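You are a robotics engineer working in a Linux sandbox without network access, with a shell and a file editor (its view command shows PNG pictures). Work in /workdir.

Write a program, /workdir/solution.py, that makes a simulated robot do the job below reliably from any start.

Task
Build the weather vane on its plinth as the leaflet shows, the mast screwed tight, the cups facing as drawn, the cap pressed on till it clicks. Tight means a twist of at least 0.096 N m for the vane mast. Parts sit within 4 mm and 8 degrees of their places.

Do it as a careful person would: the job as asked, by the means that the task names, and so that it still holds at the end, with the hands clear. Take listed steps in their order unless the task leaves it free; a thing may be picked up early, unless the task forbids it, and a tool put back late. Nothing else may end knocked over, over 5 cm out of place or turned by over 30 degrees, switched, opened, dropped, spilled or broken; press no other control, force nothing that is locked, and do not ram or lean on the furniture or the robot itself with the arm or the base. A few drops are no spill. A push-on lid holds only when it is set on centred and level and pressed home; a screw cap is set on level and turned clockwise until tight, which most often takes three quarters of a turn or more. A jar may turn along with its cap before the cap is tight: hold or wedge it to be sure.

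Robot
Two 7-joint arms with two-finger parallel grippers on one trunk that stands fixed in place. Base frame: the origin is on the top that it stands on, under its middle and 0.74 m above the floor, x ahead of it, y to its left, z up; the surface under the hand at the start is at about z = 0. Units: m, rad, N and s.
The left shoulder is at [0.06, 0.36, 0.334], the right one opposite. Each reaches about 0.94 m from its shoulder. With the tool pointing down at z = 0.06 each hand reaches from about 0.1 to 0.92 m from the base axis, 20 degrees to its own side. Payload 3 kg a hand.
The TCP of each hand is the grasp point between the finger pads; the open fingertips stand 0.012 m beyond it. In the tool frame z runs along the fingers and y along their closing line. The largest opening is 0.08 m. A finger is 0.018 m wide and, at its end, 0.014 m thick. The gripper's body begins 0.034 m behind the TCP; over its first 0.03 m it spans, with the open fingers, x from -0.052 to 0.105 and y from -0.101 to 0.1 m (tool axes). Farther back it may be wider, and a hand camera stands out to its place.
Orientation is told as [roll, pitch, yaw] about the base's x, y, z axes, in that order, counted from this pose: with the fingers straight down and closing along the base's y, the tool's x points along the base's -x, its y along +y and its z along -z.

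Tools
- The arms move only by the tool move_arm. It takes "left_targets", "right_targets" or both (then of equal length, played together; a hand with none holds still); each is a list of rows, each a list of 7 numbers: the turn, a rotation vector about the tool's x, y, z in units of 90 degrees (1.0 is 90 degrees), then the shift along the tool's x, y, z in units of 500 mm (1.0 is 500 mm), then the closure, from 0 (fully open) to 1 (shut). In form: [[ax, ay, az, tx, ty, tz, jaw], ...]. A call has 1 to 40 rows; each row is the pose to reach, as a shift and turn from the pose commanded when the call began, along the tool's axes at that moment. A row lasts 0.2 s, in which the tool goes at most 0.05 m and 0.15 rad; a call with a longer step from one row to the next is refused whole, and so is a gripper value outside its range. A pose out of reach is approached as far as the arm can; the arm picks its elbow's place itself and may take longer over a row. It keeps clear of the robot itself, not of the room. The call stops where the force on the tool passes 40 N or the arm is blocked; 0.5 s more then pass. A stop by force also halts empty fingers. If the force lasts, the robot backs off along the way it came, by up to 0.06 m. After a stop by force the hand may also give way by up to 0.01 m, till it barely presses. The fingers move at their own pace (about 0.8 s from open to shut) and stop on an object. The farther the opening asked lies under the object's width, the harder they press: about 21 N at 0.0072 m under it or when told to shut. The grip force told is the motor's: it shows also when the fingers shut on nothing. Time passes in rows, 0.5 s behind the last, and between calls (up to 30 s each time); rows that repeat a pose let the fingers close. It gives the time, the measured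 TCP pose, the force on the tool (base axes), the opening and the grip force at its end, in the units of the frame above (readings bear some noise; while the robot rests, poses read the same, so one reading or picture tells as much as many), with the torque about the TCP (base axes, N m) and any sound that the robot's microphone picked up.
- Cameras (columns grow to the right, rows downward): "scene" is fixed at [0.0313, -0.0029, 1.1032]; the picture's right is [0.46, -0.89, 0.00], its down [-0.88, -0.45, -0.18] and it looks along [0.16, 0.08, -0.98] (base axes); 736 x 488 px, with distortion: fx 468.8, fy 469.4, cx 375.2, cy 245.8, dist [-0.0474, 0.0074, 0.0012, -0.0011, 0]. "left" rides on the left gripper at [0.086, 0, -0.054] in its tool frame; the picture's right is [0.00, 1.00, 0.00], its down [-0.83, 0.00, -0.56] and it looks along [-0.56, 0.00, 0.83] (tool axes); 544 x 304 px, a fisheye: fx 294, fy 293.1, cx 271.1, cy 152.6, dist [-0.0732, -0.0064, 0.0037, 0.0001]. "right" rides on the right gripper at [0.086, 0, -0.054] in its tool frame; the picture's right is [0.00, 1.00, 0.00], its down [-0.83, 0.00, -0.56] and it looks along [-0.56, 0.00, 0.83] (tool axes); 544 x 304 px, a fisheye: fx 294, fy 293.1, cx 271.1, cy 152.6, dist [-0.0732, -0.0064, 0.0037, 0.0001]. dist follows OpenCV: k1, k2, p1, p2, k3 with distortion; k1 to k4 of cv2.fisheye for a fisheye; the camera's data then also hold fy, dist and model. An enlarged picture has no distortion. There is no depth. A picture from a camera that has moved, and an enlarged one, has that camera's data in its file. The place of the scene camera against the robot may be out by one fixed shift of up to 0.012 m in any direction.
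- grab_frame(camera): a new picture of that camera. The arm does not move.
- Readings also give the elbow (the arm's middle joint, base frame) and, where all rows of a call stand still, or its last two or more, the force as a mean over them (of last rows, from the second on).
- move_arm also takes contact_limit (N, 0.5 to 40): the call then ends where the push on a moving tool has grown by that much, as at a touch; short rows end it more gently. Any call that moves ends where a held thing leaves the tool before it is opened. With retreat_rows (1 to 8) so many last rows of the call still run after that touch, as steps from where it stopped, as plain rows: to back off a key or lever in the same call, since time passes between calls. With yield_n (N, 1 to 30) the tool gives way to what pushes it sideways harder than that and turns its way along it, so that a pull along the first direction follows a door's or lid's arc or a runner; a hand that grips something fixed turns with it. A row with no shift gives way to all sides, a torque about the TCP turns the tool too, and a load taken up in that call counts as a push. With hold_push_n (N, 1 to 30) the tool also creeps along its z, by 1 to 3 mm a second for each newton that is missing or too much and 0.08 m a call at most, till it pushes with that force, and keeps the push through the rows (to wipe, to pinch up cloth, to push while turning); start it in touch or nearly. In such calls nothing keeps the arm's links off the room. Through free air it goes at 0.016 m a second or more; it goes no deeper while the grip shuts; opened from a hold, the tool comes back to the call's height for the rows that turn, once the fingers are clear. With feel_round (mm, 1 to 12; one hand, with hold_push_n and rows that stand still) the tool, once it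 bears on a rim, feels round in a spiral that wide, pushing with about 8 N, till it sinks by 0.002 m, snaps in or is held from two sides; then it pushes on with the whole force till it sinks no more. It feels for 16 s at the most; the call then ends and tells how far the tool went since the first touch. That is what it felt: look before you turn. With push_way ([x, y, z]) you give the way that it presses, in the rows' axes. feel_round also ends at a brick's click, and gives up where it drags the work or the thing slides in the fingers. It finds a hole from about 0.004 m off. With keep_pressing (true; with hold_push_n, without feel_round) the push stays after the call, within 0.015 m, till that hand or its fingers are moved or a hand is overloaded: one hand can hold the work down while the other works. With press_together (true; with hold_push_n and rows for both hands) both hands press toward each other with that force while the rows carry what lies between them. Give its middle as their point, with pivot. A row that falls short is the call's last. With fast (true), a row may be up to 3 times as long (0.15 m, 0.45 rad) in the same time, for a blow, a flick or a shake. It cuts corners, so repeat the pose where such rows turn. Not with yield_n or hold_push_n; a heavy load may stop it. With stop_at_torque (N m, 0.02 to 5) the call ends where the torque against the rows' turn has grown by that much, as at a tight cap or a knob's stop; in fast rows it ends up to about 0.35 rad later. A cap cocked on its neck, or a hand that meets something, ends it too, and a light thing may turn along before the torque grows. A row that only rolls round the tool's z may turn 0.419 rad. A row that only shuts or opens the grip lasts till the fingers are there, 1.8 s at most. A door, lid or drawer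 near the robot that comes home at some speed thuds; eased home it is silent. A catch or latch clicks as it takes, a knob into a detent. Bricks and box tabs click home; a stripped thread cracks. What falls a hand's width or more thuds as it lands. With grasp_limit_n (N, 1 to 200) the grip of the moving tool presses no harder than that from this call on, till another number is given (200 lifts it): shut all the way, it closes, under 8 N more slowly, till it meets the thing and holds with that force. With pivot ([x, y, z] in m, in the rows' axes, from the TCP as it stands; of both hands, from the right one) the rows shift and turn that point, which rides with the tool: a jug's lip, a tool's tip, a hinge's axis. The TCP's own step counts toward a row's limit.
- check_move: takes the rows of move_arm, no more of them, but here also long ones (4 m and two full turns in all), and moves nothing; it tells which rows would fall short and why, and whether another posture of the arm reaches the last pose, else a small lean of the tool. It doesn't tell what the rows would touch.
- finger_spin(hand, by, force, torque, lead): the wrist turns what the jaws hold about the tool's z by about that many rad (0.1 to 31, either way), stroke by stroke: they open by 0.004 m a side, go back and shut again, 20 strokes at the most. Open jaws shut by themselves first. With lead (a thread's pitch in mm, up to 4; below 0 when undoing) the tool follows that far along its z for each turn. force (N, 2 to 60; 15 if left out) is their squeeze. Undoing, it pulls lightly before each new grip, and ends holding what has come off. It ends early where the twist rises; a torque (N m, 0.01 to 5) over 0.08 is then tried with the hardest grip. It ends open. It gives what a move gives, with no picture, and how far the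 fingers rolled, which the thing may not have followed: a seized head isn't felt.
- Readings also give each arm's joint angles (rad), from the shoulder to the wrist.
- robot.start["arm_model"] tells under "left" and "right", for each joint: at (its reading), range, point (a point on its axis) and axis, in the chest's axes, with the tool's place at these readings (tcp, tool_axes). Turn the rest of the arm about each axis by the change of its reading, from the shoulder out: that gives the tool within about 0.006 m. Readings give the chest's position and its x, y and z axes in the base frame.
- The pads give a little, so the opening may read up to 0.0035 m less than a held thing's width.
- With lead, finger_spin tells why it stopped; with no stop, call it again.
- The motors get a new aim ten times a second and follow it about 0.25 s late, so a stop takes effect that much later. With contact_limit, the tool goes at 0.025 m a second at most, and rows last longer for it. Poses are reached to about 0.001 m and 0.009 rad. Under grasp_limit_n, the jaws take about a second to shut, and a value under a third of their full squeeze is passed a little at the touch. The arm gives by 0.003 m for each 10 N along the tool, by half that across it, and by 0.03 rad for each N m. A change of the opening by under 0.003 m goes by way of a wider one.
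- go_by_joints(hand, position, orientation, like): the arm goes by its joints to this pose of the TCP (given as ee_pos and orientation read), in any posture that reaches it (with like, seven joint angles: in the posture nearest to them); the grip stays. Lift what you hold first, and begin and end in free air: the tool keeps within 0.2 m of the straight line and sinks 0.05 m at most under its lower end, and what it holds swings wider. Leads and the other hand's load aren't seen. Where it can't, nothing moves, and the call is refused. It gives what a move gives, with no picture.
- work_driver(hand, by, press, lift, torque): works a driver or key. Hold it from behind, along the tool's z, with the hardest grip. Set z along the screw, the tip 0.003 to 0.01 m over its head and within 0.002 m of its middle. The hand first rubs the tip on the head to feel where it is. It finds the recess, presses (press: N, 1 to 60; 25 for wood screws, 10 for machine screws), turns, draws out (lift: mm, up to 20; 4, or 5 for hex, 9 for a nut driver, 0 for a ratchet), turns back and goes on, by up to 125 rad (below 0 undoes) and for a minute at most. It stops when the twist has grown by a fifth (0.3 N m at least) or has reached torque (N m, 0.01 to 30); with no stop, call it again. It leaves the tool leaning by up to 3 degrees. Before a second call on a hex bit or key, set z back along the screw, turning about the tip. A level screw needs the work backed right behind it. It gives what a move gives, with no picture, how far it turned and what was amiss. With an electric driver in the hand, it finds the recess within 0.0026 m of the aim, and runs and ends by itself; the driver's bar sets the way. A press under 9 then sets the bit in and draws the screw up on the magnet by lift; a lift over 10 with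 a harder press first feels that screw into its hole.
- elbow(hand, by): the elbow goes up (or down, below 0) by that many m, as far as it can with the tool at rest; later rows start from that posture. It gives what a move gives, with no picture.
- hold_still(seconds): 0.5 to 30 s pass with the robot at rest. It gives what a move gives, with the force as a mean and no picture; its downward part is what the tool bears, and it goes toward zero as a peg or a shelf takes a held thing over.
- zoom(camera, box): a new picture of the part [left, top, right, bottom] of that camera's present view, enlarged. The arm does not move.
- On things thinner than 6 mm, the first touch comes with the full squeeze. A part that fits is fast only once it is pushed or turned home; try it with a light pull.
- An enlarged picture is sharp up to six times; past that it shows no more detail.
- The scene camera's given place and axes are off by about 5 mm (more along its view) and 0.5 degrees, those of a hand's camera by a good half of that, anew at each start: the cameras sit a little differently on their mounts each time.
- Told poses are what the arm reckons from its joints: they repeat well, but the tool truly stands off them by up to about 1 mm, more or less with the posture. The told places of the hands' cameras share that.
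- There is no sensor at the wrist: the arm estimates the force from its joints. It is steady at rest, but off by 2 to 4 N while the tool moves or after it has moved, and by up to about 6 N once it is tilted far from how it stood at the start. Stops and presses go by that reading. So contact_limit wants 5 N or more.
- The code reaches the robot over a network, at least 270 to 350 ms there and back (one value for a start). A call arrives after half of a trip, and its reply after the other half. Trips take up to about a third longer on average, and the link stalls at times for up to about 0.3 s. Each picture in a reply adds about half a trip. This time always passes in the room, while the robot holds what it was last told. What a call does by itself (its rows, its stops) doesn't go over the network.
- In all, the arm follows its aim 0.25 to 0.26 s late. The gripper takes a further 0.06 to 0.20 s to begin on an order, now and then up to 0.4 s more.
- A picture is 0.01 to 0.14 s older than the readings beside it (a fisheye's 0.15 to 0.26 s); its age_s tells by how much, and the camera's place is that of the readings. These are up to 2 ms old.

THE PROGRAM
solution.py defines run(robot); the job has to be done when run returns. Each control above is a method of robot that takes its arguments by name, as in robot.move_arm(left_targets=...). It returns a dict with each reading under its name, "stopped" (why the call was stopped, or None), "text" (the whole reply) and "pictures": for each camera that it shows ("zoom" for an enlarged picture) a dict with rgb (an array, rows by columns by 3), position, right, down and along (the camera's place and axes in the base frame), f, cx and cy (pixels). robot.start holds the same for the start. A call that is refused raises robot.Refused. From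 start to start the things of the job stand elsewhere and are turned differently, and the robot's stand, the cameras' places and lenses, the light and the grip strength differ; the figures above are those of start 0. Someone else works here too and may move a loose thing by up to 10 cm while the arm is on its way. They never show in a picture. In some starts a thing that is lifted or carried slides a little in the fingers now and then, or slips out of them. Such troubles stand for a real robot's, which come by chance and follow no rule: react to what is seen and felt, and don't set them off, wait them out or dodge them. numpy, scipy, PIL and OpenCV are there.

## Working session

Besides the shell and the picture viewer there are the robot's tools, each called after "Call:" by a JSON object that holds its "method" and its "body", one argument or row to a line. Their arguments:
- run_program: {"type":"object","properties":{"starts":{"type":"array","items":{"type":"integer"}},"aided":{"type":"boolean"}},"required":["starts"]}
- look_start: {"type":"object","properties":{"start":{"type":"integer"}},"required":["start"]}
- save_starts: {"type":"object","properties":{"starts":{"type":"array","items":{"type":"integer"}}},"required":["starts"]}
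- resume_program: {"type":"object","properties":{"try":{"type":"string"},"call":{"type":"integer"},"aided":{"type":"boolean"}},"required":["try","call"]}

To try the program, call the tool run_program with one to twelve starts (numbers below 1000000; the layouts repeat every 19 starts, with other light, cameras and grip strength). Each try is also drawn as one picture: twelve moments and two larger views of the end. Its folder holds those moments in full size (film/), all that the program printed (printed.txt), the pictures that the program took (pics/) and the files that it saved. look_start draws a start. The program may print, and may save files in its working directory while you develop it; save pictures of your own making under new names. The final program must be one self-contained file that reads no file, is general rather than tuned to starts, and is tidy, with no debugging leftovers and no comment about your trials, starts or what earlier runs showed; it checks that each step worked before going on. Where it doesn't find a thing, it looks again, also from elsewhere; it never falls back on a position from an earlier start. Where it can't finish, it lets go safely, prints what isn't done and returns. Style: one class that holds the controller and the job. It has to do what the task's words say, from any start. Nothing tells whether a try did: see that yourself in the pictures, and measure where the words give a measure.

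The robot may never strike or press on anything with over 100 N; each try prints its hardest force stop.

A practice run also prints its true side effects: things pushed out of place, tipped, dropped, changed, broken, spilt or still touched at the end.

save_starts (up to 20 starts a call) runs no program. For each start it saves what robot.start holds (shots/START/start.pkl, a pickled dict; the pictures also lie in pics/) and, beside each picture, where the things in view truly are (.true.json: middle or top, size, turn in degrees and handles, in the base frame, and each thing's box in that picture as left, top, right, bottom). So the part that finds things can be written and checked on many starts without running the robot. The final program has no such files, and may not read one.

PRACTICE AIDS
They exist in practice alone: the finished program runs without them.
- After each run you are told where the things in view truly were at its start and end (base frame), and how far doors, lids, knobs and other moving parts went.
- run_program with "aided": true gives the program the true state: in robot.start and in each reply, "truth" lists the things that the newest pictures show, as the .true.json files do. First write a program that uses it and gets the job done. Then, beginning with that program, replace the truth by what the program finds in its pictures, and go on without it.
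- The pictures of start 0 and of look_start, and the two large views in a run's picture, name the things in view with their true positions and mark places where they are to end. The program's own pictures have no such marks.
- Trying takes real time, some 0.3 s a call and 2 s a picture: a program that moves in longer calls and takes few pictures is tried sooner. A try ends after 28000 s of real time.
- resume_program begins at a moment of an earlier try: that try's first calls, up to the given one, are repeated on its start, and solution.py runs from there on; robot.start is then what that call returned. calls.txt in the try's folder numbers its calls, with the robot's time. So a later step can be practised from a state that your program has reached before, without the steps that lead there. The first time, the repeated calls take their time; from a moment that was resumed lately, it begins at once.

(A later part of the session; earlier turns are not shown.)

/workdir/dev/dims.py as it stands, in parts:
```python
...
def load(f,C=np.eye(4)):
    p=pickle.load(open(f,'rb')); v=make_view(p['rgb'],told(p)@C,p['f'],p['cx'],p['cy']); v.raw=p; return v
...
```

View /tmp/a.png

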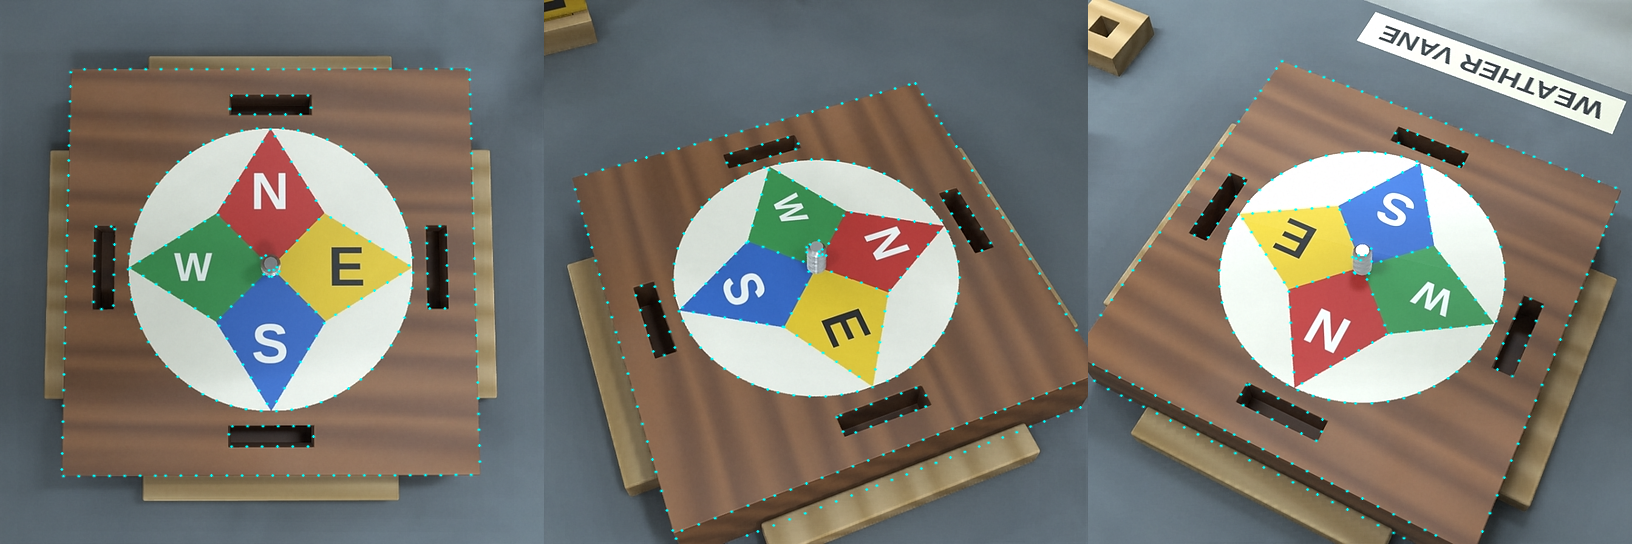

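```bash
cd /workdir; ls; ls dev runs; cat dev/p1_geom.py; cat dev/p3_fit.py
```

```text
dev
pics
runs
shots
solution.py
start0
dev:
dims.py
e1.py
e2.py
e3.py
e4.py
e5.py
kin.py
model.py
mont.py
p1_geom.py
p3_fit.py
xlib.py

runs:
002_start3
003_start14
004_start14
005_start14
006_start14
007_start0
007_start1
007_start12
007_start15
007_start4
007_start5
"""Builds the weather vane kit on its plinth with two arms.

Every part has a small solid model.  Parts are found by colour and outline, and their poses are refined by laying
the model's edges on enlarged pictures of the hand cameras.  One hand carries a part while the other one watches
it from the side until it is over its seat.  Lengths are metres, except in the models, which are in millimetres.
"""
import itertools
from types import SimpleNamespace as Record

import cv2
import numpy as np
from scipy.spatial import ConvexHull
from scipy.spatial.transform import Rotation

MM = 0.001
PI = np.pi
X, Y, Z = np.eye(3)


# ---------------------------------------------------------------------------------------------------- geometry

def rot(vector):
    return Rotation.from_rotvec(np.array(vector, float)).as_matrix()


def rotvec(matrix):
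    return Rotation.from_matrix(matrix).as_rotvec()


def pose(position=(0, 0, 0), turn=np.eye(3)):
    T = np.eye(4)
    T[:3, :3], T[:3, 3] = turn, position
    return T


def inv(T):
    return pose(-T[:3, :3].T @ T[:3, 3], T[:3, :3].T)


def apply(T, points):
    return np.asarray(points) @ T[:3, :3].T + T[:3, 3]


def shifted(T, shift):
    return pose(T[:3, 3] + shift, T[:3, :3])


def twisted(T, twist, about):
    """T shifted by twist[:3] and turned by twist[3:] about a point, all in the base frame."""
    turn = rot(twist[3:])
    return pose(about + twist[:3] + turn @ (T[:3, 3] - about), turn @ T[:3, :3])


def norm(vectors):
    return np.linalg.norm(vectors, axis=-1)


def unit(vectors):
    return vectors / (norm(vectors)[..., None] + 1e-12)


def angle(a, b):
    return np.arccos(np.clip(unit(a) @ unit(b), -1, 1))


def heading(vector):
    return np.arctan2(vector[1], vector[0])


def wrap(value, period=2 * PI):
    return (value + period / 2) % period - period / 2


def aligning(a, b):
    """The least rotation that takes the direction a to b."""
    axis = np.cross(a, b)
    return rot(unit(axis if norm(axis) > 1e-9 else np.cross(a, [0.6, 0.8, 0.0])) * angle(a, b))


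# ------------------------------------------------------------------------------------------------ solid models

def box(x, y, z, bevel=0.0):
    """Corners of a box; each argument is a range or a width about zero."""
    spans = [s if np.ndim(s) else (-s / 2, s / 2) for s in (x, y, z)]
    corners = np.array(list(itertools.product(*[(a + bevel, b - bevel) for a, b in spans])))
    if not bevel:
        return corners
    ball = unit(np.array([v for v in itertools.product((-1, -0.42, 0, 0.42, 1), repeat=3) if np.abs(v).max() == 1]))
    return (corners[:, None] + bevel * ball).reshape(-1, 3)


def ring(radius, z, n=48):
    a = np.arange(n) * 2 * PI / n
    return np.stack([radius * np.cos(a), radius * np.sin(a), np.full(n, z)], 1)


def lathe(*profile):
    return np.concatenate([ring(radius, z) for radius, z in profile])


def drum(radius, low, high, bevel):
    return lathe((radius - bevel, low), (radius, low + bevel), (radius, high - bevel), (radius - bevel, high))


def plate(outline, thickness):
    return np.array([(x, y, z) for x, z in outline for y in (-thickness / 2, thickness / 2)])


def hole(x, length, width, z):
    """The rim of a rectangular hole in a face that looks up."""
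    return np.array([(x + a * length / 2, b * width / 2, z) for a, b in ((-1, -1), (1, -1), (1, 1), (-1, 1))]), Z


def around(items, count):
    """Copies of point sets or marks, turned evenly about z."""
    turns = [rot(Z * k * 2 * PI / count).T for k in range(count)]
    return [(item[0] @ R, item[1] @ R) if isinstance(item, tuple) else item @ R for R in turns for item in items]


def model(solids, marks=()):
    """A union of convex solids with lines drawn on it, as planes, edges and points on its surface."""
    m = Record(solids=[], planes=[], ends=[], normals=[], sharp=[])
    for points in solids:
        hull = ConvexHull(points * MM)
        m.solids.append(hull.points[hull.vertices])
        m.planes.append(np.unique(hull.equations.round(7), axis=0))
        faces = hull.equations[:, :3]
        for i, k in itertools.product(range(len(faces)), range(3)):
            j = hull.neighbors[i, k]
            bend = faces[i] @ faces[j]
            if i < j and bend < 0.99999:
                m.ends.append(hull.points[np.delete(hull.simplices[i], k)])
                m.normals.append((faces[i], faces[j]))
                m.sharp.append(bend < 0.85)
    for loop, normal in marks:
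        for a, b in zip(loop, np.roll(loop, -1, 0)) if len(loop) > 2 else [loop]:
            m.ends.append(np.array([a, b]) * MM)
            m.normals.append((normal, normal))
            m.sharp.append(True)
    m.ends, m.normals, m.sharp = np.array(m.ends), np.array(m.normals), np.array(m.sharp)
    m.corners = np.concatenate(m.solids) if solids else m.ends.reshape(-1, 3)
    m.middle = (m.corners.min(0) + m.corners.max(0)) / 2
    m.radius = norm(m.corners - m.middle).max()
    return m


# ----------------------------------------------------------------------------------- laying models on pictures

def make_view(rgb, T, f, cx, cy):
    """A picture without distortion; T is the camera's pose (x to the right, y down, z along the view)."""
    return Record(rgb=rgb, smooth=cv2.GaussianBlur(rgb.astype(np.float32), (0, 0), 0.9), T=T, f=f,
                  centre=np.array([cx, cy]), size=np.array(rgb.shape[1::-1]), slack=None)


def project(view, points):
    local = apply(inv(view.T), points)
    return view.f * local[..., :2] / np.maximum(local[..., 2:], 1e-3) + view.centre


def back_project(view, pixels, height):
    rays = np.insert((np.asarray(pixels, float) - view.centre) / view.f, 2, 1, axis=-1) @ view.T[:3, :3].T
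    return view.T[:3, 3] + rays * (height - view.T[2, 3]) / rays[..., 2:]


def hidden(eye, points, things, grow=-0.15 * MM):
    """Which of the points the things hide from the eye."""
    result = np.zeros(len(points), bool)
    for thing in things:
        back = inv(thing.T)
        start, local = apply(back, eye), apply(back, points)
        rays = unit(local - start)
        near = np.flatnonzero(norm(np.cross(thing.model.middle - start, rays)) < thing.model.radius + grow)
        for planes in thing.model.planes if len(near) else ():
            height = planes[:, :3] @ start + planes[:, 3] - grow
            rate = (local[near] - start) @ planes[:, :3].T
            cut = -height / np.where(np.abs(rate) < 1e-12, 1e-12, rate)
            enter = np.where(rate < 0, cut, 0).max(1)
            result[near] |= enter < np.where(rate >= 0, cut, 1).min(1).clip(max=1)
    return result


def edge_points(view, thing, others=(), count=350):
    """Points on the visible edges of a thing: their places, pixels, and the edges' normals in the picture."""
    m, eye = thing.model, view.T[:3, 3]
    facing = np.einsum('ek,ejk->ej', unit(apply(inv(thing.T), eye) - m.ends.mean(1)), m.normals)
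    outline = (facing[:, 0] > 0) != (facing[:, 1] > 0)
    chosen = outline | (m.sharp & (facing.min(1) > 0.08))
    ends = apply(thing.T, m.ends[chosen])
    pixels = project(view, ends)
    lengths = norm(pixels[:, 1] - pixels[:, 0]).clip(1e-6, 3000)
    total = np.cumsum(lengths)
    stations = np.arange(1.0, total[-1], max(2.0, total[-1] / (3 * count))) if len(total) else np.zeros(0)
    index = np.searchsorted(total, stations)
    share = ((total[index] - stations) / lengths[index])[:, None]
    points = ends[index, 0] * share + ends[index, 1] * (1 - share)
    normals = unit(pixels[index, 1] - pixels[index, 0])[:, ::-1] * (1, -1)
    at = project(view, points)
    keep = np.flatnonzero((at > 4).all(1) & (at < view.size - 5).all(1) & ((points - eye) @ view.T[:3, 2] > 0.02))
    keep = keep[~hidden(eye, points[keep], [thing]) & ~hidden(eye, points[keep], others, 0.2 * MM)]
    keep = keep[np.linspace(0, len(keep) - 1, min(count, len(keep))).astype(int)]
    return points[keep], at[keep], normals[keep]


def edge_strength(view, pixels, normals, reach):
    """How marked an edge is (0 to 1) at each whole-pixel step along the normals."""
    steps = np.arange(-reach - 1, reach + 2)[None, :, None]
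    profile = 0
    for side in (-1.5, 0, 1.5):
        grid = (pixels + side * normals[:, ::-1] * (1, -1))[:, None] + steps * normals[:, None]
        profile = profile + cv2.remap(view.smooth, grid.astype(np.float32), None, cv2.INTER_LINEAR,
                                      borderMode=cv2.BORDER_REPLICATE) / 3
    slope = norm(profile[:, 2:] - profile[:, :-2]) / (profile[:, 1:-1].mean(2) + 40)
    return slope / (slope + 0.08)


def nearest_edge(strength, expected, spread):
    """The offset and strength of the edge that best suits the expected offset, for each point."""
    reach = strength.shape[1] // 2
    left, middle, right = strength[:, :-2], strength[:, 1:-1], strength[:, 2:]
    slopes = [s / (1 - s) for s in (left, middle, right)]
    offsets = np.arange(1 - reach, reach) + np.clip(
        0.5 * (slopes[0] - slopes[2]) / (slopes[0] - 2 * slopes[1] + slopes[2] - 1e-9), -0.5, 0.5)
    peaks = np.where((middle >= left) & (middle > right) & (middle > 0.2), middle, 0)
    best = (peaks ** 2 * np.exp(-0.5 * ((offsets - expected[:, None]) / spread) ** 2)).argmax(1)
    rows = np.arange(len(best))
    return offsets[rows, best], peaks[rows, best]


def fit(views, things, others=(), search=True):
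    """Moves the things so that their edges lie on those in the views.

    thing.slack and view.slack (None for a fixed camera) tell how far each may be off, as a shift and a turn along
    the base axes.  Each thing gets its new pose T, its `match` (the share of its edges that were found) and `seen`.
    """
    movers = list(things) + [view for view in views if view.slack is not None]
    slack = np.concatenate([mover.slack for mover in movers]) + 1e-7
    first = [mover.T for mover in movers]
    pivots = [apply(thing.T, getattr(thing, 'pivot', thing.model.middle)) for thing in things]
    pivots += [pivots[0]] * (len(movers) - len(things))
    state = np.zeros(len(slack))
    for stage in range(0 if search else 1, 4):
        rows, samples, owners = [], [], []
        for view, (k, thing) in itertools.product(views, enumerate(things)):
            points, pixels, normals = edge_points(view, thing, [t for t in (*things, *others) if t is not thing])
            if not len(points):
                continue
            depth = (points - view.T[:3, 3]) @ view.T[:3, 2]
            lean = -((pixels - view.centre) * normals).sum(1, keepdims=True) / view.f
            gain = np.hstack([normals, lean]) @ view.T[:3, :3].T * (view.f / depth)[:, None]
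            row = np.zeros((len(points), len(slack)))
            for j, mover in enumerate(movers):
                if mover is thing or mover is view:
                    lever = points - pivots[j] - state[6 * j:6 * j + 3] * slack[6 * j:6 * j + 3]
                    row[:, 6 * j:6 * j + 6] = np.hstack([gain, np.cross(lever, gain)]) * (1 if j == k else -1)
            rows.append(row * slack)
            samples.append((view, pixels, normals, np.maximum(0.6, 0.08 * MM * view.f / depth)))
            owners.append(np.full(len(points), k))
        if not rows:
            for thing in things:
                thing.match, thing.seen = 0.0, 0
            return
        J, owners, noise = np.concatenate(rows), np.concatenate(owners), np.concatenate([s[3] for s in samples])
        reach = int(np.clip(2.5 * np.percentile(norm(J), 90), 8, 110)) if stage == 0 else 10
        strength = np.concatenate([edge_strength(*sample[:3], reach) for sample in samples])
        step = sample_step(J, strength) if stage == 0 else np.zeros(len(slack))
        for spread in (3.5, 2.5, 2.0, 1.5) if stage < 2 else (2.0, 1.5):
            offsets, peaks = nearest_edge(strength, J @ step, spread * noise[:, None] / 0.6)
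            weights = peaks ** 2 / (1 + ((offsets - J @ step) / (spread * noise)) ** 2) ** 2 / (8 * noise ** 2)
            step = np.linalg.solve(J.T * weights @ J + np.eye(len(slack)), J.T @ (weights * offsets) - state)
        state += step
        for j, mover in enumerate(movers):
            mover.T = twisted(first[j], (state * slack)[6 * j:6 * j + 6], pivots[j])
    found = (np.abs(offsets - J @ step) < 2.5 * noise) * np.clip((peaks - 0.15) / 0.2, 0, 1)
    for k, thing in enumerate(things):
        thing.seen = int((owners == k).sum())
        thing.match = float(found[owners == k].mean()) if thing.seen else 0.0


def sample_step(J, strength):
    """The step (in units of the slack) that puts the most points on edges, by sampling from coarse to fine."""
    random = np.random.default_rng(0)
    every = max(1, len(J) // 350)
    J, strength = J[::every].astype(np.float32), strength[::every].astype(np.float32)
    reach = strength.shape[1] // 2
    base = np.arange(len(J))[:, None] * strength.shape[1] + reach
    best, width = np.zeros((1, J.shape[1])), 1.0
    scale = np.median(norm(J))
    while True:
        blur = max(1.0, 0.3 * width * scale)
        span = 2 * int(blur / 2) + 1
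        wide = cv2.GaussianBlur(cv2.dilate(strength, np.ones((1, span))), (0, 0), blur, sigmaY=0.01).ravel()
        trials = np.concatenate([best, best[random.integers(len(best), size=1500)]
                                 + width * random.standard_normal((1500, J.shape[1]))])
        offsets = np.rint(J @ trials.T.astype(np.float32)).astype(int).clip(-reach, reach)
        scores = wide[base + offsets].mean(0) - 0.002 * (trials ** 2).sum(1)
        best = trials[np.argsort(-scores)[:40]]
        if width * scale < 2:
            return best[0]
        width *= 0.55
```

```bash
cd /workdir; cat dev/xlib.py dev/kin.py dev/dims.py; cat dev/model.py | head -c 1500; cat /tmp/t1.py
```

```text
import numpy as np, pickle, cv2, time
from PIL import Image
from scipy.spatial.transform import Rotation as Rot
R0=np.diag([-1.,1.,-1.])
def rpy(r,p,y): return Rot.from_euler('xyz',[r,p,y]).as_matrix()@R0
def to_rpy(R): return Rot.from_matrix(R@R0).as_euler('xyz')
CAMP=np.array([0.0865,0,-0.054]); CAMR=np.array([[0,1,0],[-0.827,0,-0.562],[-0.562,0,0.827]]).T
def project(c,P):
    P=np.atleast_2d(P)-c['position']
    x,y,z=P@c['right'],P@c['down'],P@c['along']
    if c.get('model')=='fisheye':
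        r=np.hypot(x,y)+1e-12; t=np.arctan2(r,z); k=c['dist']
        d=t*(1+k[0]*t**2+k[1]*t**4+k[2]*t**6+k[3]*t**8)
        u,v=x/r*d,y/r*d
    else:
        u,v=x/z,y/z
        if c.get('model')=='radial':
            k=c['dist']; r2=u*u+v*v; g=1+k[0]*r2+k[1]*r2**2+k[4]*r2**3
            u,v=u*g+2*k[2]*u*v+k[3]*(r2+2*u*u), v*g+k[2]*(r2+2*v*v)+2*k[3]*u*v
    return np.stack([c['f']*u+c['cx'],c.get('fy',c['f'])*v+c['cy']],1)
class X:
    def __init__(s,robot):
        s.r=robot; s.last=robot.start; s.jaw={'left':0.,'right':0.}; s.n=0
        s.lens=robot.start.get('pictures',{}).get('left')
    def pose(s,h): return np.array(s.last[h+'_ee_pos']),rpy(*s.last[h+'_orientation'])
    def show(s,h,tag=''):
        l=s.last
        print(tag,'t',l['clock'],h,l[h+'_ee_pos'],l[h+'_orientation'],'F',l[h+'_wrist_force'],'M',l[h+'_moment'],'op',l[h+'_opening'],l[h+'_gripper_force'],'stop',l['stopped'],'q',l[h+'_joint angles'])
    def extra(s):
        for ln in s.last['text'].split('\n'):
            if not ln.startswith(('left_','right_','clock','chest')) and 'joints allow' not in ln: print('    >',ln)
    def move(s,h,p=None,R=None,jaw=None,step=0.04,rstep=0.13,hold=0,**kw):
        p0,Ra=s.pose(h)
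        p=p0 if p is None else np.array(p,float); R=Ra if R is None else R
        if jaw is not None: s.jaw[h]=jaw
        d=Ra.T@(p-p0); w=Rot.from_matrix(Ra.T@R).as_rotvec()
        n=max(1,int(np.ceil(max(np.linalg.norm(d)/step,np.linalg.norm(w)/rstep))))
        rows=[[*(w*i/n/(np.pi/2)),*(d*i/n/0.5),s.jaw[h]] for i in range(1,n+1)]
        rows+=[rows[-1]]*hold
        s.last=s.r.move_arm(**{h+'_targets':[[float(v) for v in r] for r in rows]},**kw)
        return s.last
    def rel(s,h,d,**kw):
        p,R=s.pose(h); return s.move(h,p+np.array(d),**kw)
    def joints(s,h,p,R,**kw):
        s.last=s.r.go_by_joints(hand=h,position=[float(v) for v in p],orientation=[float(v) for v in to_rpy(R)],**kw); return s.last
    def cam(s,h):
        p,R=s.pose(h); A=R@CAMR
        return dict(position=p+R@CAMP,right=A[:,0],down=A[:,1],along=A[:,2],f=294.,fy=293.1,cx=271.1,cy=152.6,dist=[-0.0732,-0.0064,0.0037,0.0001],model='fisheye')
    def keep(s,pic,name,h=None):
        pic=dict(pic); pic['readings']={k:v for k,v in s.last.items() if k not in('pictures','text')}
        pickle.dump(pic,open(name+'.pkl','wb')); Image.fromarray(pic['rgb']).save(name+'.png')
    def frame(s,h,name):
        r=s.r.grab_frame(camera=h); s.keep(r['pictures'][h],name); return r['pictures'][h]
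    def zoom(s,h,P,half,name,px=None):
        c=s.cam(h) if h!='scene' else s.r.start['pictures']['scene']
        u,v=project(c,P)[0]; a=px or max(45,c['f']*half/np.linalg.norm(np.array(P)-c['position']))
        W,H=(544,304) if h!='scene' else (736,488)
        box=[int(max(0,u-a)),int(max(0,v-a)),int(min(W,u+a)),int(min(H,v+a))]
        r=s.r.zoom(camera=h,box=box); s.keep(r['pictures']['zoom'],name); return r['pictures']['zoom']
    def view(s,P,dist,R):
        "tool position for camera axis through P at dist"
        return np.array(P)-R@CAMR[:,2]*dist-R@CAMP
def skew(v):
    return np.array([[0,-v[2],v[1]],[v[2],0,-v[0]],[-v[1],v[0],0.]])
class Arm:
    def __init__(s,model,chest):
        s.at=np.array(model['at']); s.lo,s.hi=np.array(model['range']).T
        s.pt=np.array(model['point'])+chest; ax=np.array(model['axis']); s.ax=ax/np.linalg.norm(ax,axis=1)[:,None]
        s.tcp=np.array(model['tcp'])+chest
        u,_,v=np.linalg.svd(np.array(model['tool_axes']).T); s.R=u@v
        s.K=np.array([skew(a) for a in s.ax]); s.K2=s.K@s.K
    def fk(s,q):
        q=np.atleast_2d(q); n=len(q); R=np.tile(np.eye(3),(n,1,1)); t=np.zeros((n,3)); pts=np.zeros((n,7,3)); axs=np.zeros((n,7,3))
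        for i in range(7):
            pts[:,i]=R@s.pt[i]+t; axs[:,i]=R@s.ax[i]
            d=(q[:,i]-s.at[i])[:,None,None]
            R=R@(np.eye(3)+np.sin(d)*s.K[i]+(1-np.cos(d))*s.K2[i]); t=pts[:,i]-R@s.pt[i]
        return R@s.tcp+t,R@s.R,pts,axs
    def ik(s,p,R,q0=None,iters=80,pull=True):
        p=np.atleast_2d(p); R=np.broadcast_to(R,(len(p),3,3)); sg=s.ax[0,2]
        if q0 is None:
            d=p-s.pt[0]; az=np.arctan2(d[:,1],d[:,0]); yaw=np.arctan2(-R[:,1,0]-R[:,0,1],-R[:,0,0]+R[:,1,1])
            q7=(sg*(az-yaw)+0.785+np.pi)%(2*np.pi)-np.pi-0.785
            q=np.zeros((len(p),7)); q[:,0]=sg*az; q[:,3]=2.3; q[:,5]=0.9; q[:,6]=q7
        else: q=np.array(np.broadcast_to(q0,(len(p),7)))
        for it in range(iters):
            a,A,pts,axs=s.fk(q)
            e=np.concatenate([p-a,0.3*Rot.from_matrix(R@A.transpose(0,2,1)).as_rotvec()],1)
            J=np.concatenate([np.cross(axs,a[:,None]-pts),0.3*axs],2).transpose(0,2,1)
            Jp=J.transpose(0,2,1)@np.linalg.inv(J@J.transpose(0,2,1)+1e-4*np.eye(6))
            g=np.zeros_like(q)
            if pull and it<iters-10:
                g[:,2]=-0.3*q[:,2]; g[:,4]=-0.1*q[:,4]
                g+=2*(np.maximum(0,s.lo+0.3-q)-np.maximum(0,q-s.hi+0.3))
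            dq=g+(Jp@(e-(J@g[...,None])[...,0])[...,None])[...,0]
            dq*=np.minimum(1,0.3/(np.abs(dq).max(1,keepdims=True)+1e-9))
            q=np.clip(q+dq,s.lo+0.03,s.hi-0.03)
        return q,np.linalg.norm(e,axis=1)
def setup(x):
    st=x.r.start if 'arm_model' in x.r.start else None
    x.arm={h:Arm(st['arm_model'][h],np.array(st['chest position'])) for h in('left','right')}
def goto(x,h,p,R):
    q,e=x.arm[h].ik(p,R); print('plan',q[0].round(3),e.round(4))
    x.joints(h,p,R,like=[float(v) for v in q[0]]); x.show(h,'goto')
class Y(X):
    "moves relative to the tracked commanded pose"
    def __init__(s,robot):
        X.__init__(s,robot); s.cmd={h:s.pose(h) for h in('left','right')}
        s.arm={h:Arm(MODEL[h],np.array([0,0,0.334])) for h in('left','right')}
    def go(s,h,p=None,R=None,jaw=None,step=0.04,rstep=0.13,hold=0,tag='',**kw):
        p0,Ra=s.cmd[h]
        p=p0 if p is None else np.array(p,float); R=Ra if R is None else R
        if jaw is not None: s.jaw[h]=jaw
        d=Ra.T@(p-p0); w=Rot.from_matrix(Ra.T@R).as_rotvec()
        n=max(1,int(np.ceil(max(np.linalg.norm(d)/step,np.linalg.norm(w)/rstep))))
        rows=[[*(w*i/n/(np.pi/2)),*(d*i/n/0.5),s.jaw[h]] for i in range(1,n+1)]
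        rows+=[rows[-1]]*hold
        s.last=s.r.move_arm(**{h+'_targets':[[float(v) for v in r] for r in rows]},**kw)
        s.cmd[h]=(p,R)
        if s.last['stopped'] or 'hold_push_n' in kw or 'yield_n' in kw or 'out of reach' in s.last['text']: s.cmd[h]=s.pose(h)
        s.show(h,tag); s.extra(); return s.last
    def by(s,h,d,**kw): return s.go(h,s.cmd[h][0]+np.array(d),**kw)
    def to(s,h,p,R,tag=''):
        q,e=s.arm[h].ik(p,R)
        s.joints(h,p,R,like=[float(v) for v in q[0]]); s.cmd[h]=(np.array(p,float),R); s.show(h,tag+' to e%.3f'%e[0]); s.extra()
    def show(s,h,tag=''):
        l=s.last
        print(tag,'t',l['clock'],h[0],l[h+'_ee_pos'],l[h+'_orientation'],'F',l[h+'_wrist_force'],'M',l[h+'_moment'],'op',l[h+'_opening'],l[h+'_gripper_force'],l['stopped'] or '')
    def truth(s,*names):
        for t in s.last.get('truth',[]):
            if any(n in t['name'] for n in names): print('   T',{k:v for k,v in t.items() if k!='box'})
    def peek(s,h,P,half,name,*names):
        c=s.cam(h); u,v=project(c,P)[0]; a=max(45,c['f']*half/np.linalg.norm(np.array(P)-c['position']))
        r=s.r.zoom(camera=h,box=[int(max(0,u-a)),int(max(0,v-a)),int(min(544,u+a)),int(min(304,v+a))]); s.keep(r['pictures']['zoom'],name)
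        for t in r.get('truth',[]):
            if any(n in t['name'] for n in names): print('   T',{k:v for k,v in t.items() if k!='box'})
import sys,pickle,glob,json
exec(open('/workdir/dev/p1_geom.py').read()); exec(open('/workdir/dev/p3_fit.py').read())
from scipy.optimize import least_squares
from scipy.spatial import cKDTree
from PIL import Image
def told(p):
    u,_,v=np.linalg.svd(np.stack([p['right'],p['down'],p['along']],1)); return pose(p['position'],u@v)
def load(f,C=np.eye(4)):
    p=pickle.load(open(f,'rb')); v=make_view(p['rgb'],told(p)@C,p['f'],p['cx'],p['cy']); v.raw=p; return v
def overlay(view,things,others=(),scale=1):
    im=cv2.resize(view.rgb,None,fx=scale,fy=scale,interpolation=cv2.INTER_CUBIC) if scale!=1 else view.rgb.copy()
    for t in things:
        _,px,_=edge_points(view,t,[o for o in (*things,*others) if o is not t],300)
        for u,v in (px+0.5)*scale-0.5: cv2.circle(im,(int(round(u*8)),int(round(v*8))),6,(0,255,255),-1,cv2.LINE_AA,3)
    return im
def sheet(ims,cols,out='/tmp/a.png',size=544,flip=True):
    W=Image.new('RGB',(cols*size,size*((len(ims)+cols-1)//cols)))
    for i,im in enumerate(ims):
        im=Image.fromarray(im[::-1,::-1] if flip else im); im.thumbnail((size,size),Image.LANCZOS); W.paste(im,((i%cols)*size,(i//cols)*size))
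    W.save(out)
def fit_dims(build,par,free,groups,rounds=3,sig=2.0):
    """groups: list of (views,thing). thing.slack and view.slack act as priors."""
    par=dict(par); par0=dict(par)
    for r in range(rounds):
        m=build(**par); data=[]
        for views,t in groups:
            t.model=m; T0=t.T0; t.T=T0 if r==0 else t.T
            if r==0: fit(views,[t],getattr(t,'others',()))
            for v in views:
                _,px,n=edge_points(v,t,getattr(t,'others',()),500)
                reach=[14,8,5][min(r,2)]
                off,pk=nearest_edge(edge_strength(v,px,n,reach),np.zeros(len(px)),reach/2)
                k=pk>0.3; data.append((v,t,(px+off[:,None]*n)[k],n[k],pk[k]))
        movers=[t for _,t in groups]+[v for vs,_ in groups for v in vs if v.slack is not None]
        movers=list({id(o):o for o in movers}.values())
        for o in movers:
            if not hasattr(o,'T0'): o.T0=o.T
        def piv(o): return apply(o.T0,m.middle) if hasattr(o,'model') else [apply(t.T0,m.middle) for vs,t in groups if any(o is v for v in vs)][0]
        def res_one(v,t,q,n,w,mm):
            tt=Record(model=mm,T=t.T); _,px,nn=edge_points(v,tt,(),2500)
            tree=cKDTree(np.hstack([px,4*np.stack([nn[:,0]**2-nn[:,1]**2,2*nn[:,0]*nn[:,1]],1)]))
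            _,i=tree.query(np.hstack([q,4*np.stack([n[:,0]**2-n[:,1]**2,2*n[:,0]*n[:,1]],1)]))
            return ((q-px[i])*nn[i]).sum(1)*np.sign((nn[i]*n).sum(1))
        for it in range(4):
            m=build(**par); ms=[build(**{**par,k:par[k]+0.1}) for k in free]
            nP=len(free)+6*len(movers); H=np.zeros((nP,nP)); g=np.zeros(nP); allr=[]
            for v,t,q,n,w in data:
                r0=res_one(v,t,q,n,w,m); Jm=np.zeros((len(r0),nP))
                for j,mm in enumerate(ms): Jm[:,j]=np.clip((res_one(v,t,q,n,w,mm)-r0)/0.1,-40,40)
                P,px,nn=edge_points(v,Record(model=m,T=t.T),(),2500); P=P[cKDTree(px).query(q)[1]]
                depth=(P-v.T[:3,3])@v.T[:3,2]; gain=np.hstack([n,-((q-v.centre)*n).sum(1,keepdims=True)/v.f])@v.T[:3,:3].T*(v.f/depth)[:,None]
                for j,o in enumerate(movers):
                    if o is t or o is v: Jm[:,len(free)+6*j:len(free)+6*j+6]=np.hstack([gain,np.cross(P-piv(o),gain)])*(-1 if o is t else 1)
                ww=w**2/(1+(r0/[2.5,1.2,0.8][min(r,2)])**2)**2/4
                H+=Jm.T*ww@Jm; g-=Jm.T@(ww*r0); allr.append(r0)
            for j,k in enumerate(free): H[j,j]+=1/sig**2; g[j]-=(par[k]-par0[k])/sig**2
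            for j,o in enumerate(movers):
                s=slice(len(free)+6*j,len(free)+6*j+6); D=o.T@inv(o.T0); cur=np.r_[apply(D,piv(o))-piv(o),rotvec(D[:3,:3])]
                H[s,s]+=np.diag(1/(o.slack+1e-7)**2); g[s]-=cur/(o.slack+1e-7)**2
            d=np.linalg.solve(H,g)
            for j,k in enumerate(free): par[k]+=d[j]
            for j,o in enumerate(movers): o.T=twisted(o.T,d[len(free)+6*j:len(free)+6*j+6],piv(o))
    sd=np.sqrt(np.diag(np.linalg.inv(H)))
    print(' '.join(f'{k}={par[k]:.2f}({sd[j]:.2f})' for j,k in enumerate(free)),'med',np.median(np.abs(np.concatenate(allr))).round(2))
    for _,t in groups: t.model=build(**par)
    return par
def plinth(W=130,H=25,disc=45,tip=45,side=17.3,so=53,sl=26.6,sw=6.6,stud=3,sh=11,dz=0.0):
    return model([box(W,W,(-H,0)),lathe((stud,0),(stud,sh-0.9),(stud-0.9,sh))],
      [(ring(disc,dz,96),Z)]+around([(np.array([(0,0,dz),(side,side,dz)]),Z),(np.array([(side,side,dz),(tip,0,dz)]),Z),(np.array([(side,-side,dz),(tip,0,dz)]),Z),hole(so,sw,sl,0)],4))
MODEL= {'left': {'at': [-0.20961, -0.20246, 0.02374, 2.47208, 0.00593, 0.87266, -0.18989], 'range': [[-2.86234, 2.86234], [-1.72788, 1.72788], [-2.86234, 2.86234], [0.10472, 3.03687], [-2.86234, 2.86234], [-0.57596, 3.12414], [-3.64774, 2.07694]], 'point': [[0.06, 0.36, 0.0], [0.06, 0.36, 0.0], [-0.0022, 0.3468, 0.3096], [0.0773, 0.3617, 0.3262], [0.4182, 0.4268, 0.1423], [0.4182, 0.4268, 0.1423], [0.5045, 0.4434, 0.0352]], 'axis': [[0.0, 0.0, -1.0], [-0.208, 0.9781, 0.0], [0.1967, 0.0418, -0.9796], [-0.1852, 0.9827, 0.0048], [-0.7518, -0.1448, 0.6433], [-0.189, 0.982, 0.0002], [0.0007, 0.0, 1.0]], 'slides': [False, False, False, False, False, False, False], 'tcp': [0.5044, 0.4434, -0.0648], 'tool_axes': [[-1.0, -0.0002, 0.0007], [-0.0002, 1.0, 0.0], [-0.0007, 0.0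, -1.0]]}, 'right': {'at': [0.53651, 0.15621, 0.07941, 2.0464, -0.01553, 0.93916, 0.62291], 'range': [[-2.86234, 2.86234], [-1.72788, 1.72788], [-2.86234, 2.86234], [0.10472, 3.03687], [-2.86234, 2.86234], [-0.57596, 3.12414], [-3.64774, 2.07694]], 'point': [[0.06, -0.36, 0.0], [0.06, -0.36, 0.0], [0.1023, -0.3349, 0.3122], [0.1687, -0.2877, 0.2994], [0.4606, -0.0792, 0.1393], [0.4606, -0.0792, 0.1393], [0.532, -0.0278, 0.0324]], 'axis': [[0.0, 0.0, 1.0], [-0.5111, 0.8595, 0.0], [0.1337, 0.0795, 0.9878], [-0.5768, 0.8168, 0.0123], [0.6551, 0.4716, -0.5902], [-0.5843, 0.8115, -0.0002], [0.0004, 0.0001, -1.0]], 'slides': [False, False, False, False, False, False, False], 'tcp': [0.5321, -0.0278, -0.0676], 'tool_axes': exec(open('/workdir/dev/dims.py').read())
import time
groups=[]
for s,yc in ((15,0),(12,0)):
  for h in('right','left'):
    vs=[load(f) for f in sorted(glob.glob(f'/workdir/runs/007_start{s}/{h}_pl?.pkl'))][::2]
    for v in vs:
        t=Record(model=plinth(),T=pose([0.305,yc-0.005,0.044]),slack=np.array([.003,.003,.003,.01,.01,.01]))
        t0=time.time(); fit([v],[t]); print((t.T[:3,3]*1000).round(2),np.degrees(rotvec(t.T[:3,:3])).round(2),round(t.match,2),t.seen,round(time.time()-t0,2))
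        t.T0=t.T; groups.append(([v],t))
par=fit_dims(plinth,dict(W=130,H=25,disc=45,tip=45,side=17.3,so=53,sl=26.6,sw=6.6,stud=3,sh=11,dz=0.),['H','disc','tip','side','so','sl','sw','stud','sh','dz'],groups)
sheet([overlay(g[0][0],[g[1]]) for g in groups[:3]],3)
```

View /workdir/start0/pics/000_scene.png

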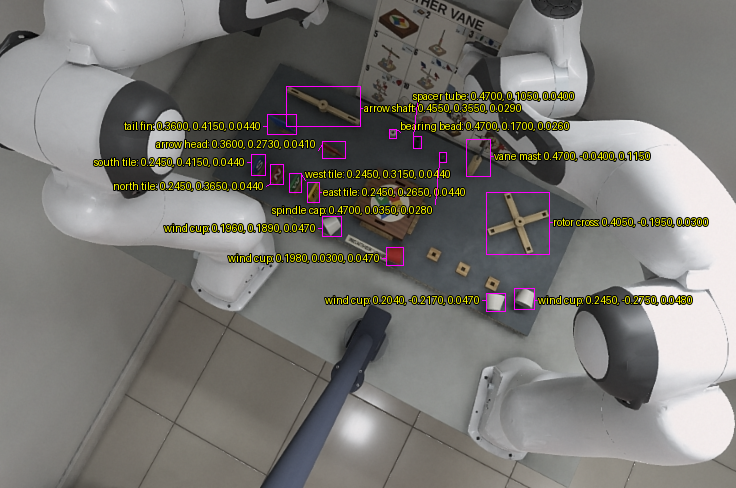

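```bash
cd /workdir; ls runs/003_start14/*.pkl | xargs -n1 basename | tr '\n' ' '; echo; ls runs/007_start0/ | tr '\n' ' '; echo; cat dev/e5.py; python3 -c "
import json
for t in json.load(open([f for f in __import__('glob').glob('shots/14/**/*.true.json',recursive=True)][0]))[:40] if isinstance(json.load(open([f for f in __import__('glob').glob('shots/14/**/*.true.json',recursive=True)][0])),list) else []: print(t)
"; ls -R shots/14
```

```text
bead_a.pkl cap_a.pkl cross_a.pkl cross_end.pkl cross_hub.pkl cross_top.pkl cup_a.pkl cup_b.pkl cup_c.pkl cup_d.pkl fin_a.pkl head_a.pkl holder_a.pkl leaf.pkl mast_a.pkl mast_foot.pkl mast_mid.pkl mast_tip.pkl p00.pkl p01.pkl p02.pkl p10.pkl p11.pkl p13.pkl p20.pkl p21.pkl p22.pkl p23.pkl plinth_a.pkl plinth_b.pkl plinth_top.pkl shaft_a.pkl shaft_hub.pkl shaft_l.pkl shaft_r.pkl shaft_top.pkl spacer_a.pkl stud_a.pkl stud_b.pkl tile_a.pkl tile_b.pkl tile_top.pkl 
calls.txt film film.png leaf.pkl leaf.png left_f20.pkl left_f20.png left_f80_0.pkl left_f80_0.png left_f80_1.pkl left_f80_1.png left_ov.pkl left_ov.png left_ov0.pkl left_ov0.png left_ov1.pkl left_ov1.png left_ov2.pkl left_ov2.png left_pl0.pkl left_pl0.png left_pl1.pkl left_pl1.png left_pl2.pkl left_pl2.png left_pl3.pkl left_pl3.png left_pl4.pkl left_pl4.png left_pl5.pkl left_pl5.png pics printed.txt right_f20.pkl right_f20.png right_f80_0.pkl right_f80_0.png right_f80_1.pkl right_f80_1.png right_ov.pkl right_ov.png right_ov0.pkl right_ov0.png right_ov1.pkl right_ov1.png right_ov2.pkl right_ov2.png right_pl0.pkl right_pl0.png right_pl1.pkl right_pl1.png right_pl2.pkl right_pl2.png right_pl3.pkl right_pl3.png right_pl4.pkl right_pl4.png right_pl5.pkl right_pl5.png solution.py 
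def run(robot):
    x=Y(robot); t0=time.time()
    yc=[t for t in robot.start['truth'] if t['name']=='vane mast'][0]['centre'][1]+0.14
    P=np.array([0.305,yc-0.005,0.044])
    def station(h):
        sg=1 if h=='left' else -1; R=rpy(0,0.3,0)
        x.to(h,np.array([0.24,sg*0.24,0.44])-R@CAMP,R)
    def box(h,b,name):
        r=robot.zoom(camera=h,box=b); x.keep(r['pictures']['zoom'],name)
    for h in('left','right'): station(h)
    for h in('left','right'):
        x.frame(h,h+'_ov')
        for i,u in enumerate((40,162,284)): box(h,[u,10,u+220,230],f'{h}_ov{i}')
        p,R=x.pose(h)
        for i,sg in enumerate((-1,1)): x.zoom(h,p+R@[0,sg*0.045,0],0.02,f'{h}_f80_{i}')
        x.go(h,jaw=0.75); x.zoom(h,p,0.03,f'{h}_f20'); x.go(h,jaw=0)
    x.zoom('right',[0.56,yc-0.15,0.05],0.06,'leaf')
    for h,views in (('right',[(0,0.5,0),(0,0,-0.6),(0,0,1.2),(0,0.1,2.4),(0,0.1,3.6),(0,0,0.5)]),('left',[(0,0.5,0),(0,0,0.6),(0,0,-1.2),(0,0.2,-2.0),(0,0.1,2.3),(0,0,-0.5)])):
        o='left' if h=='right' else 'right'; sg=1 if o=='left' else -1
        x.to(o,[0.40,sg*0.42,0.33],rpy(0,0,0))
        for i,v in enumerate(views):
            R=rpy(*v); p=x.view(P,0.26,R); q,e=x.arm[h].ik(p,R)
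            if e[0]>1e-3: print('skip',v); continue
            x.to(h,p,R); x.zoom(h,P,0.08,f'{h}_pl{i}')
    print('real',time.time()-t0)
shots/14:
pics
start.pkl

shots/14/pics:
000_left.json
000_left.png
000_left.true.json
000_right.json
000_right.png
000_right.true.json
000_scene.json
000_scene.png
000_scene.true.json
```

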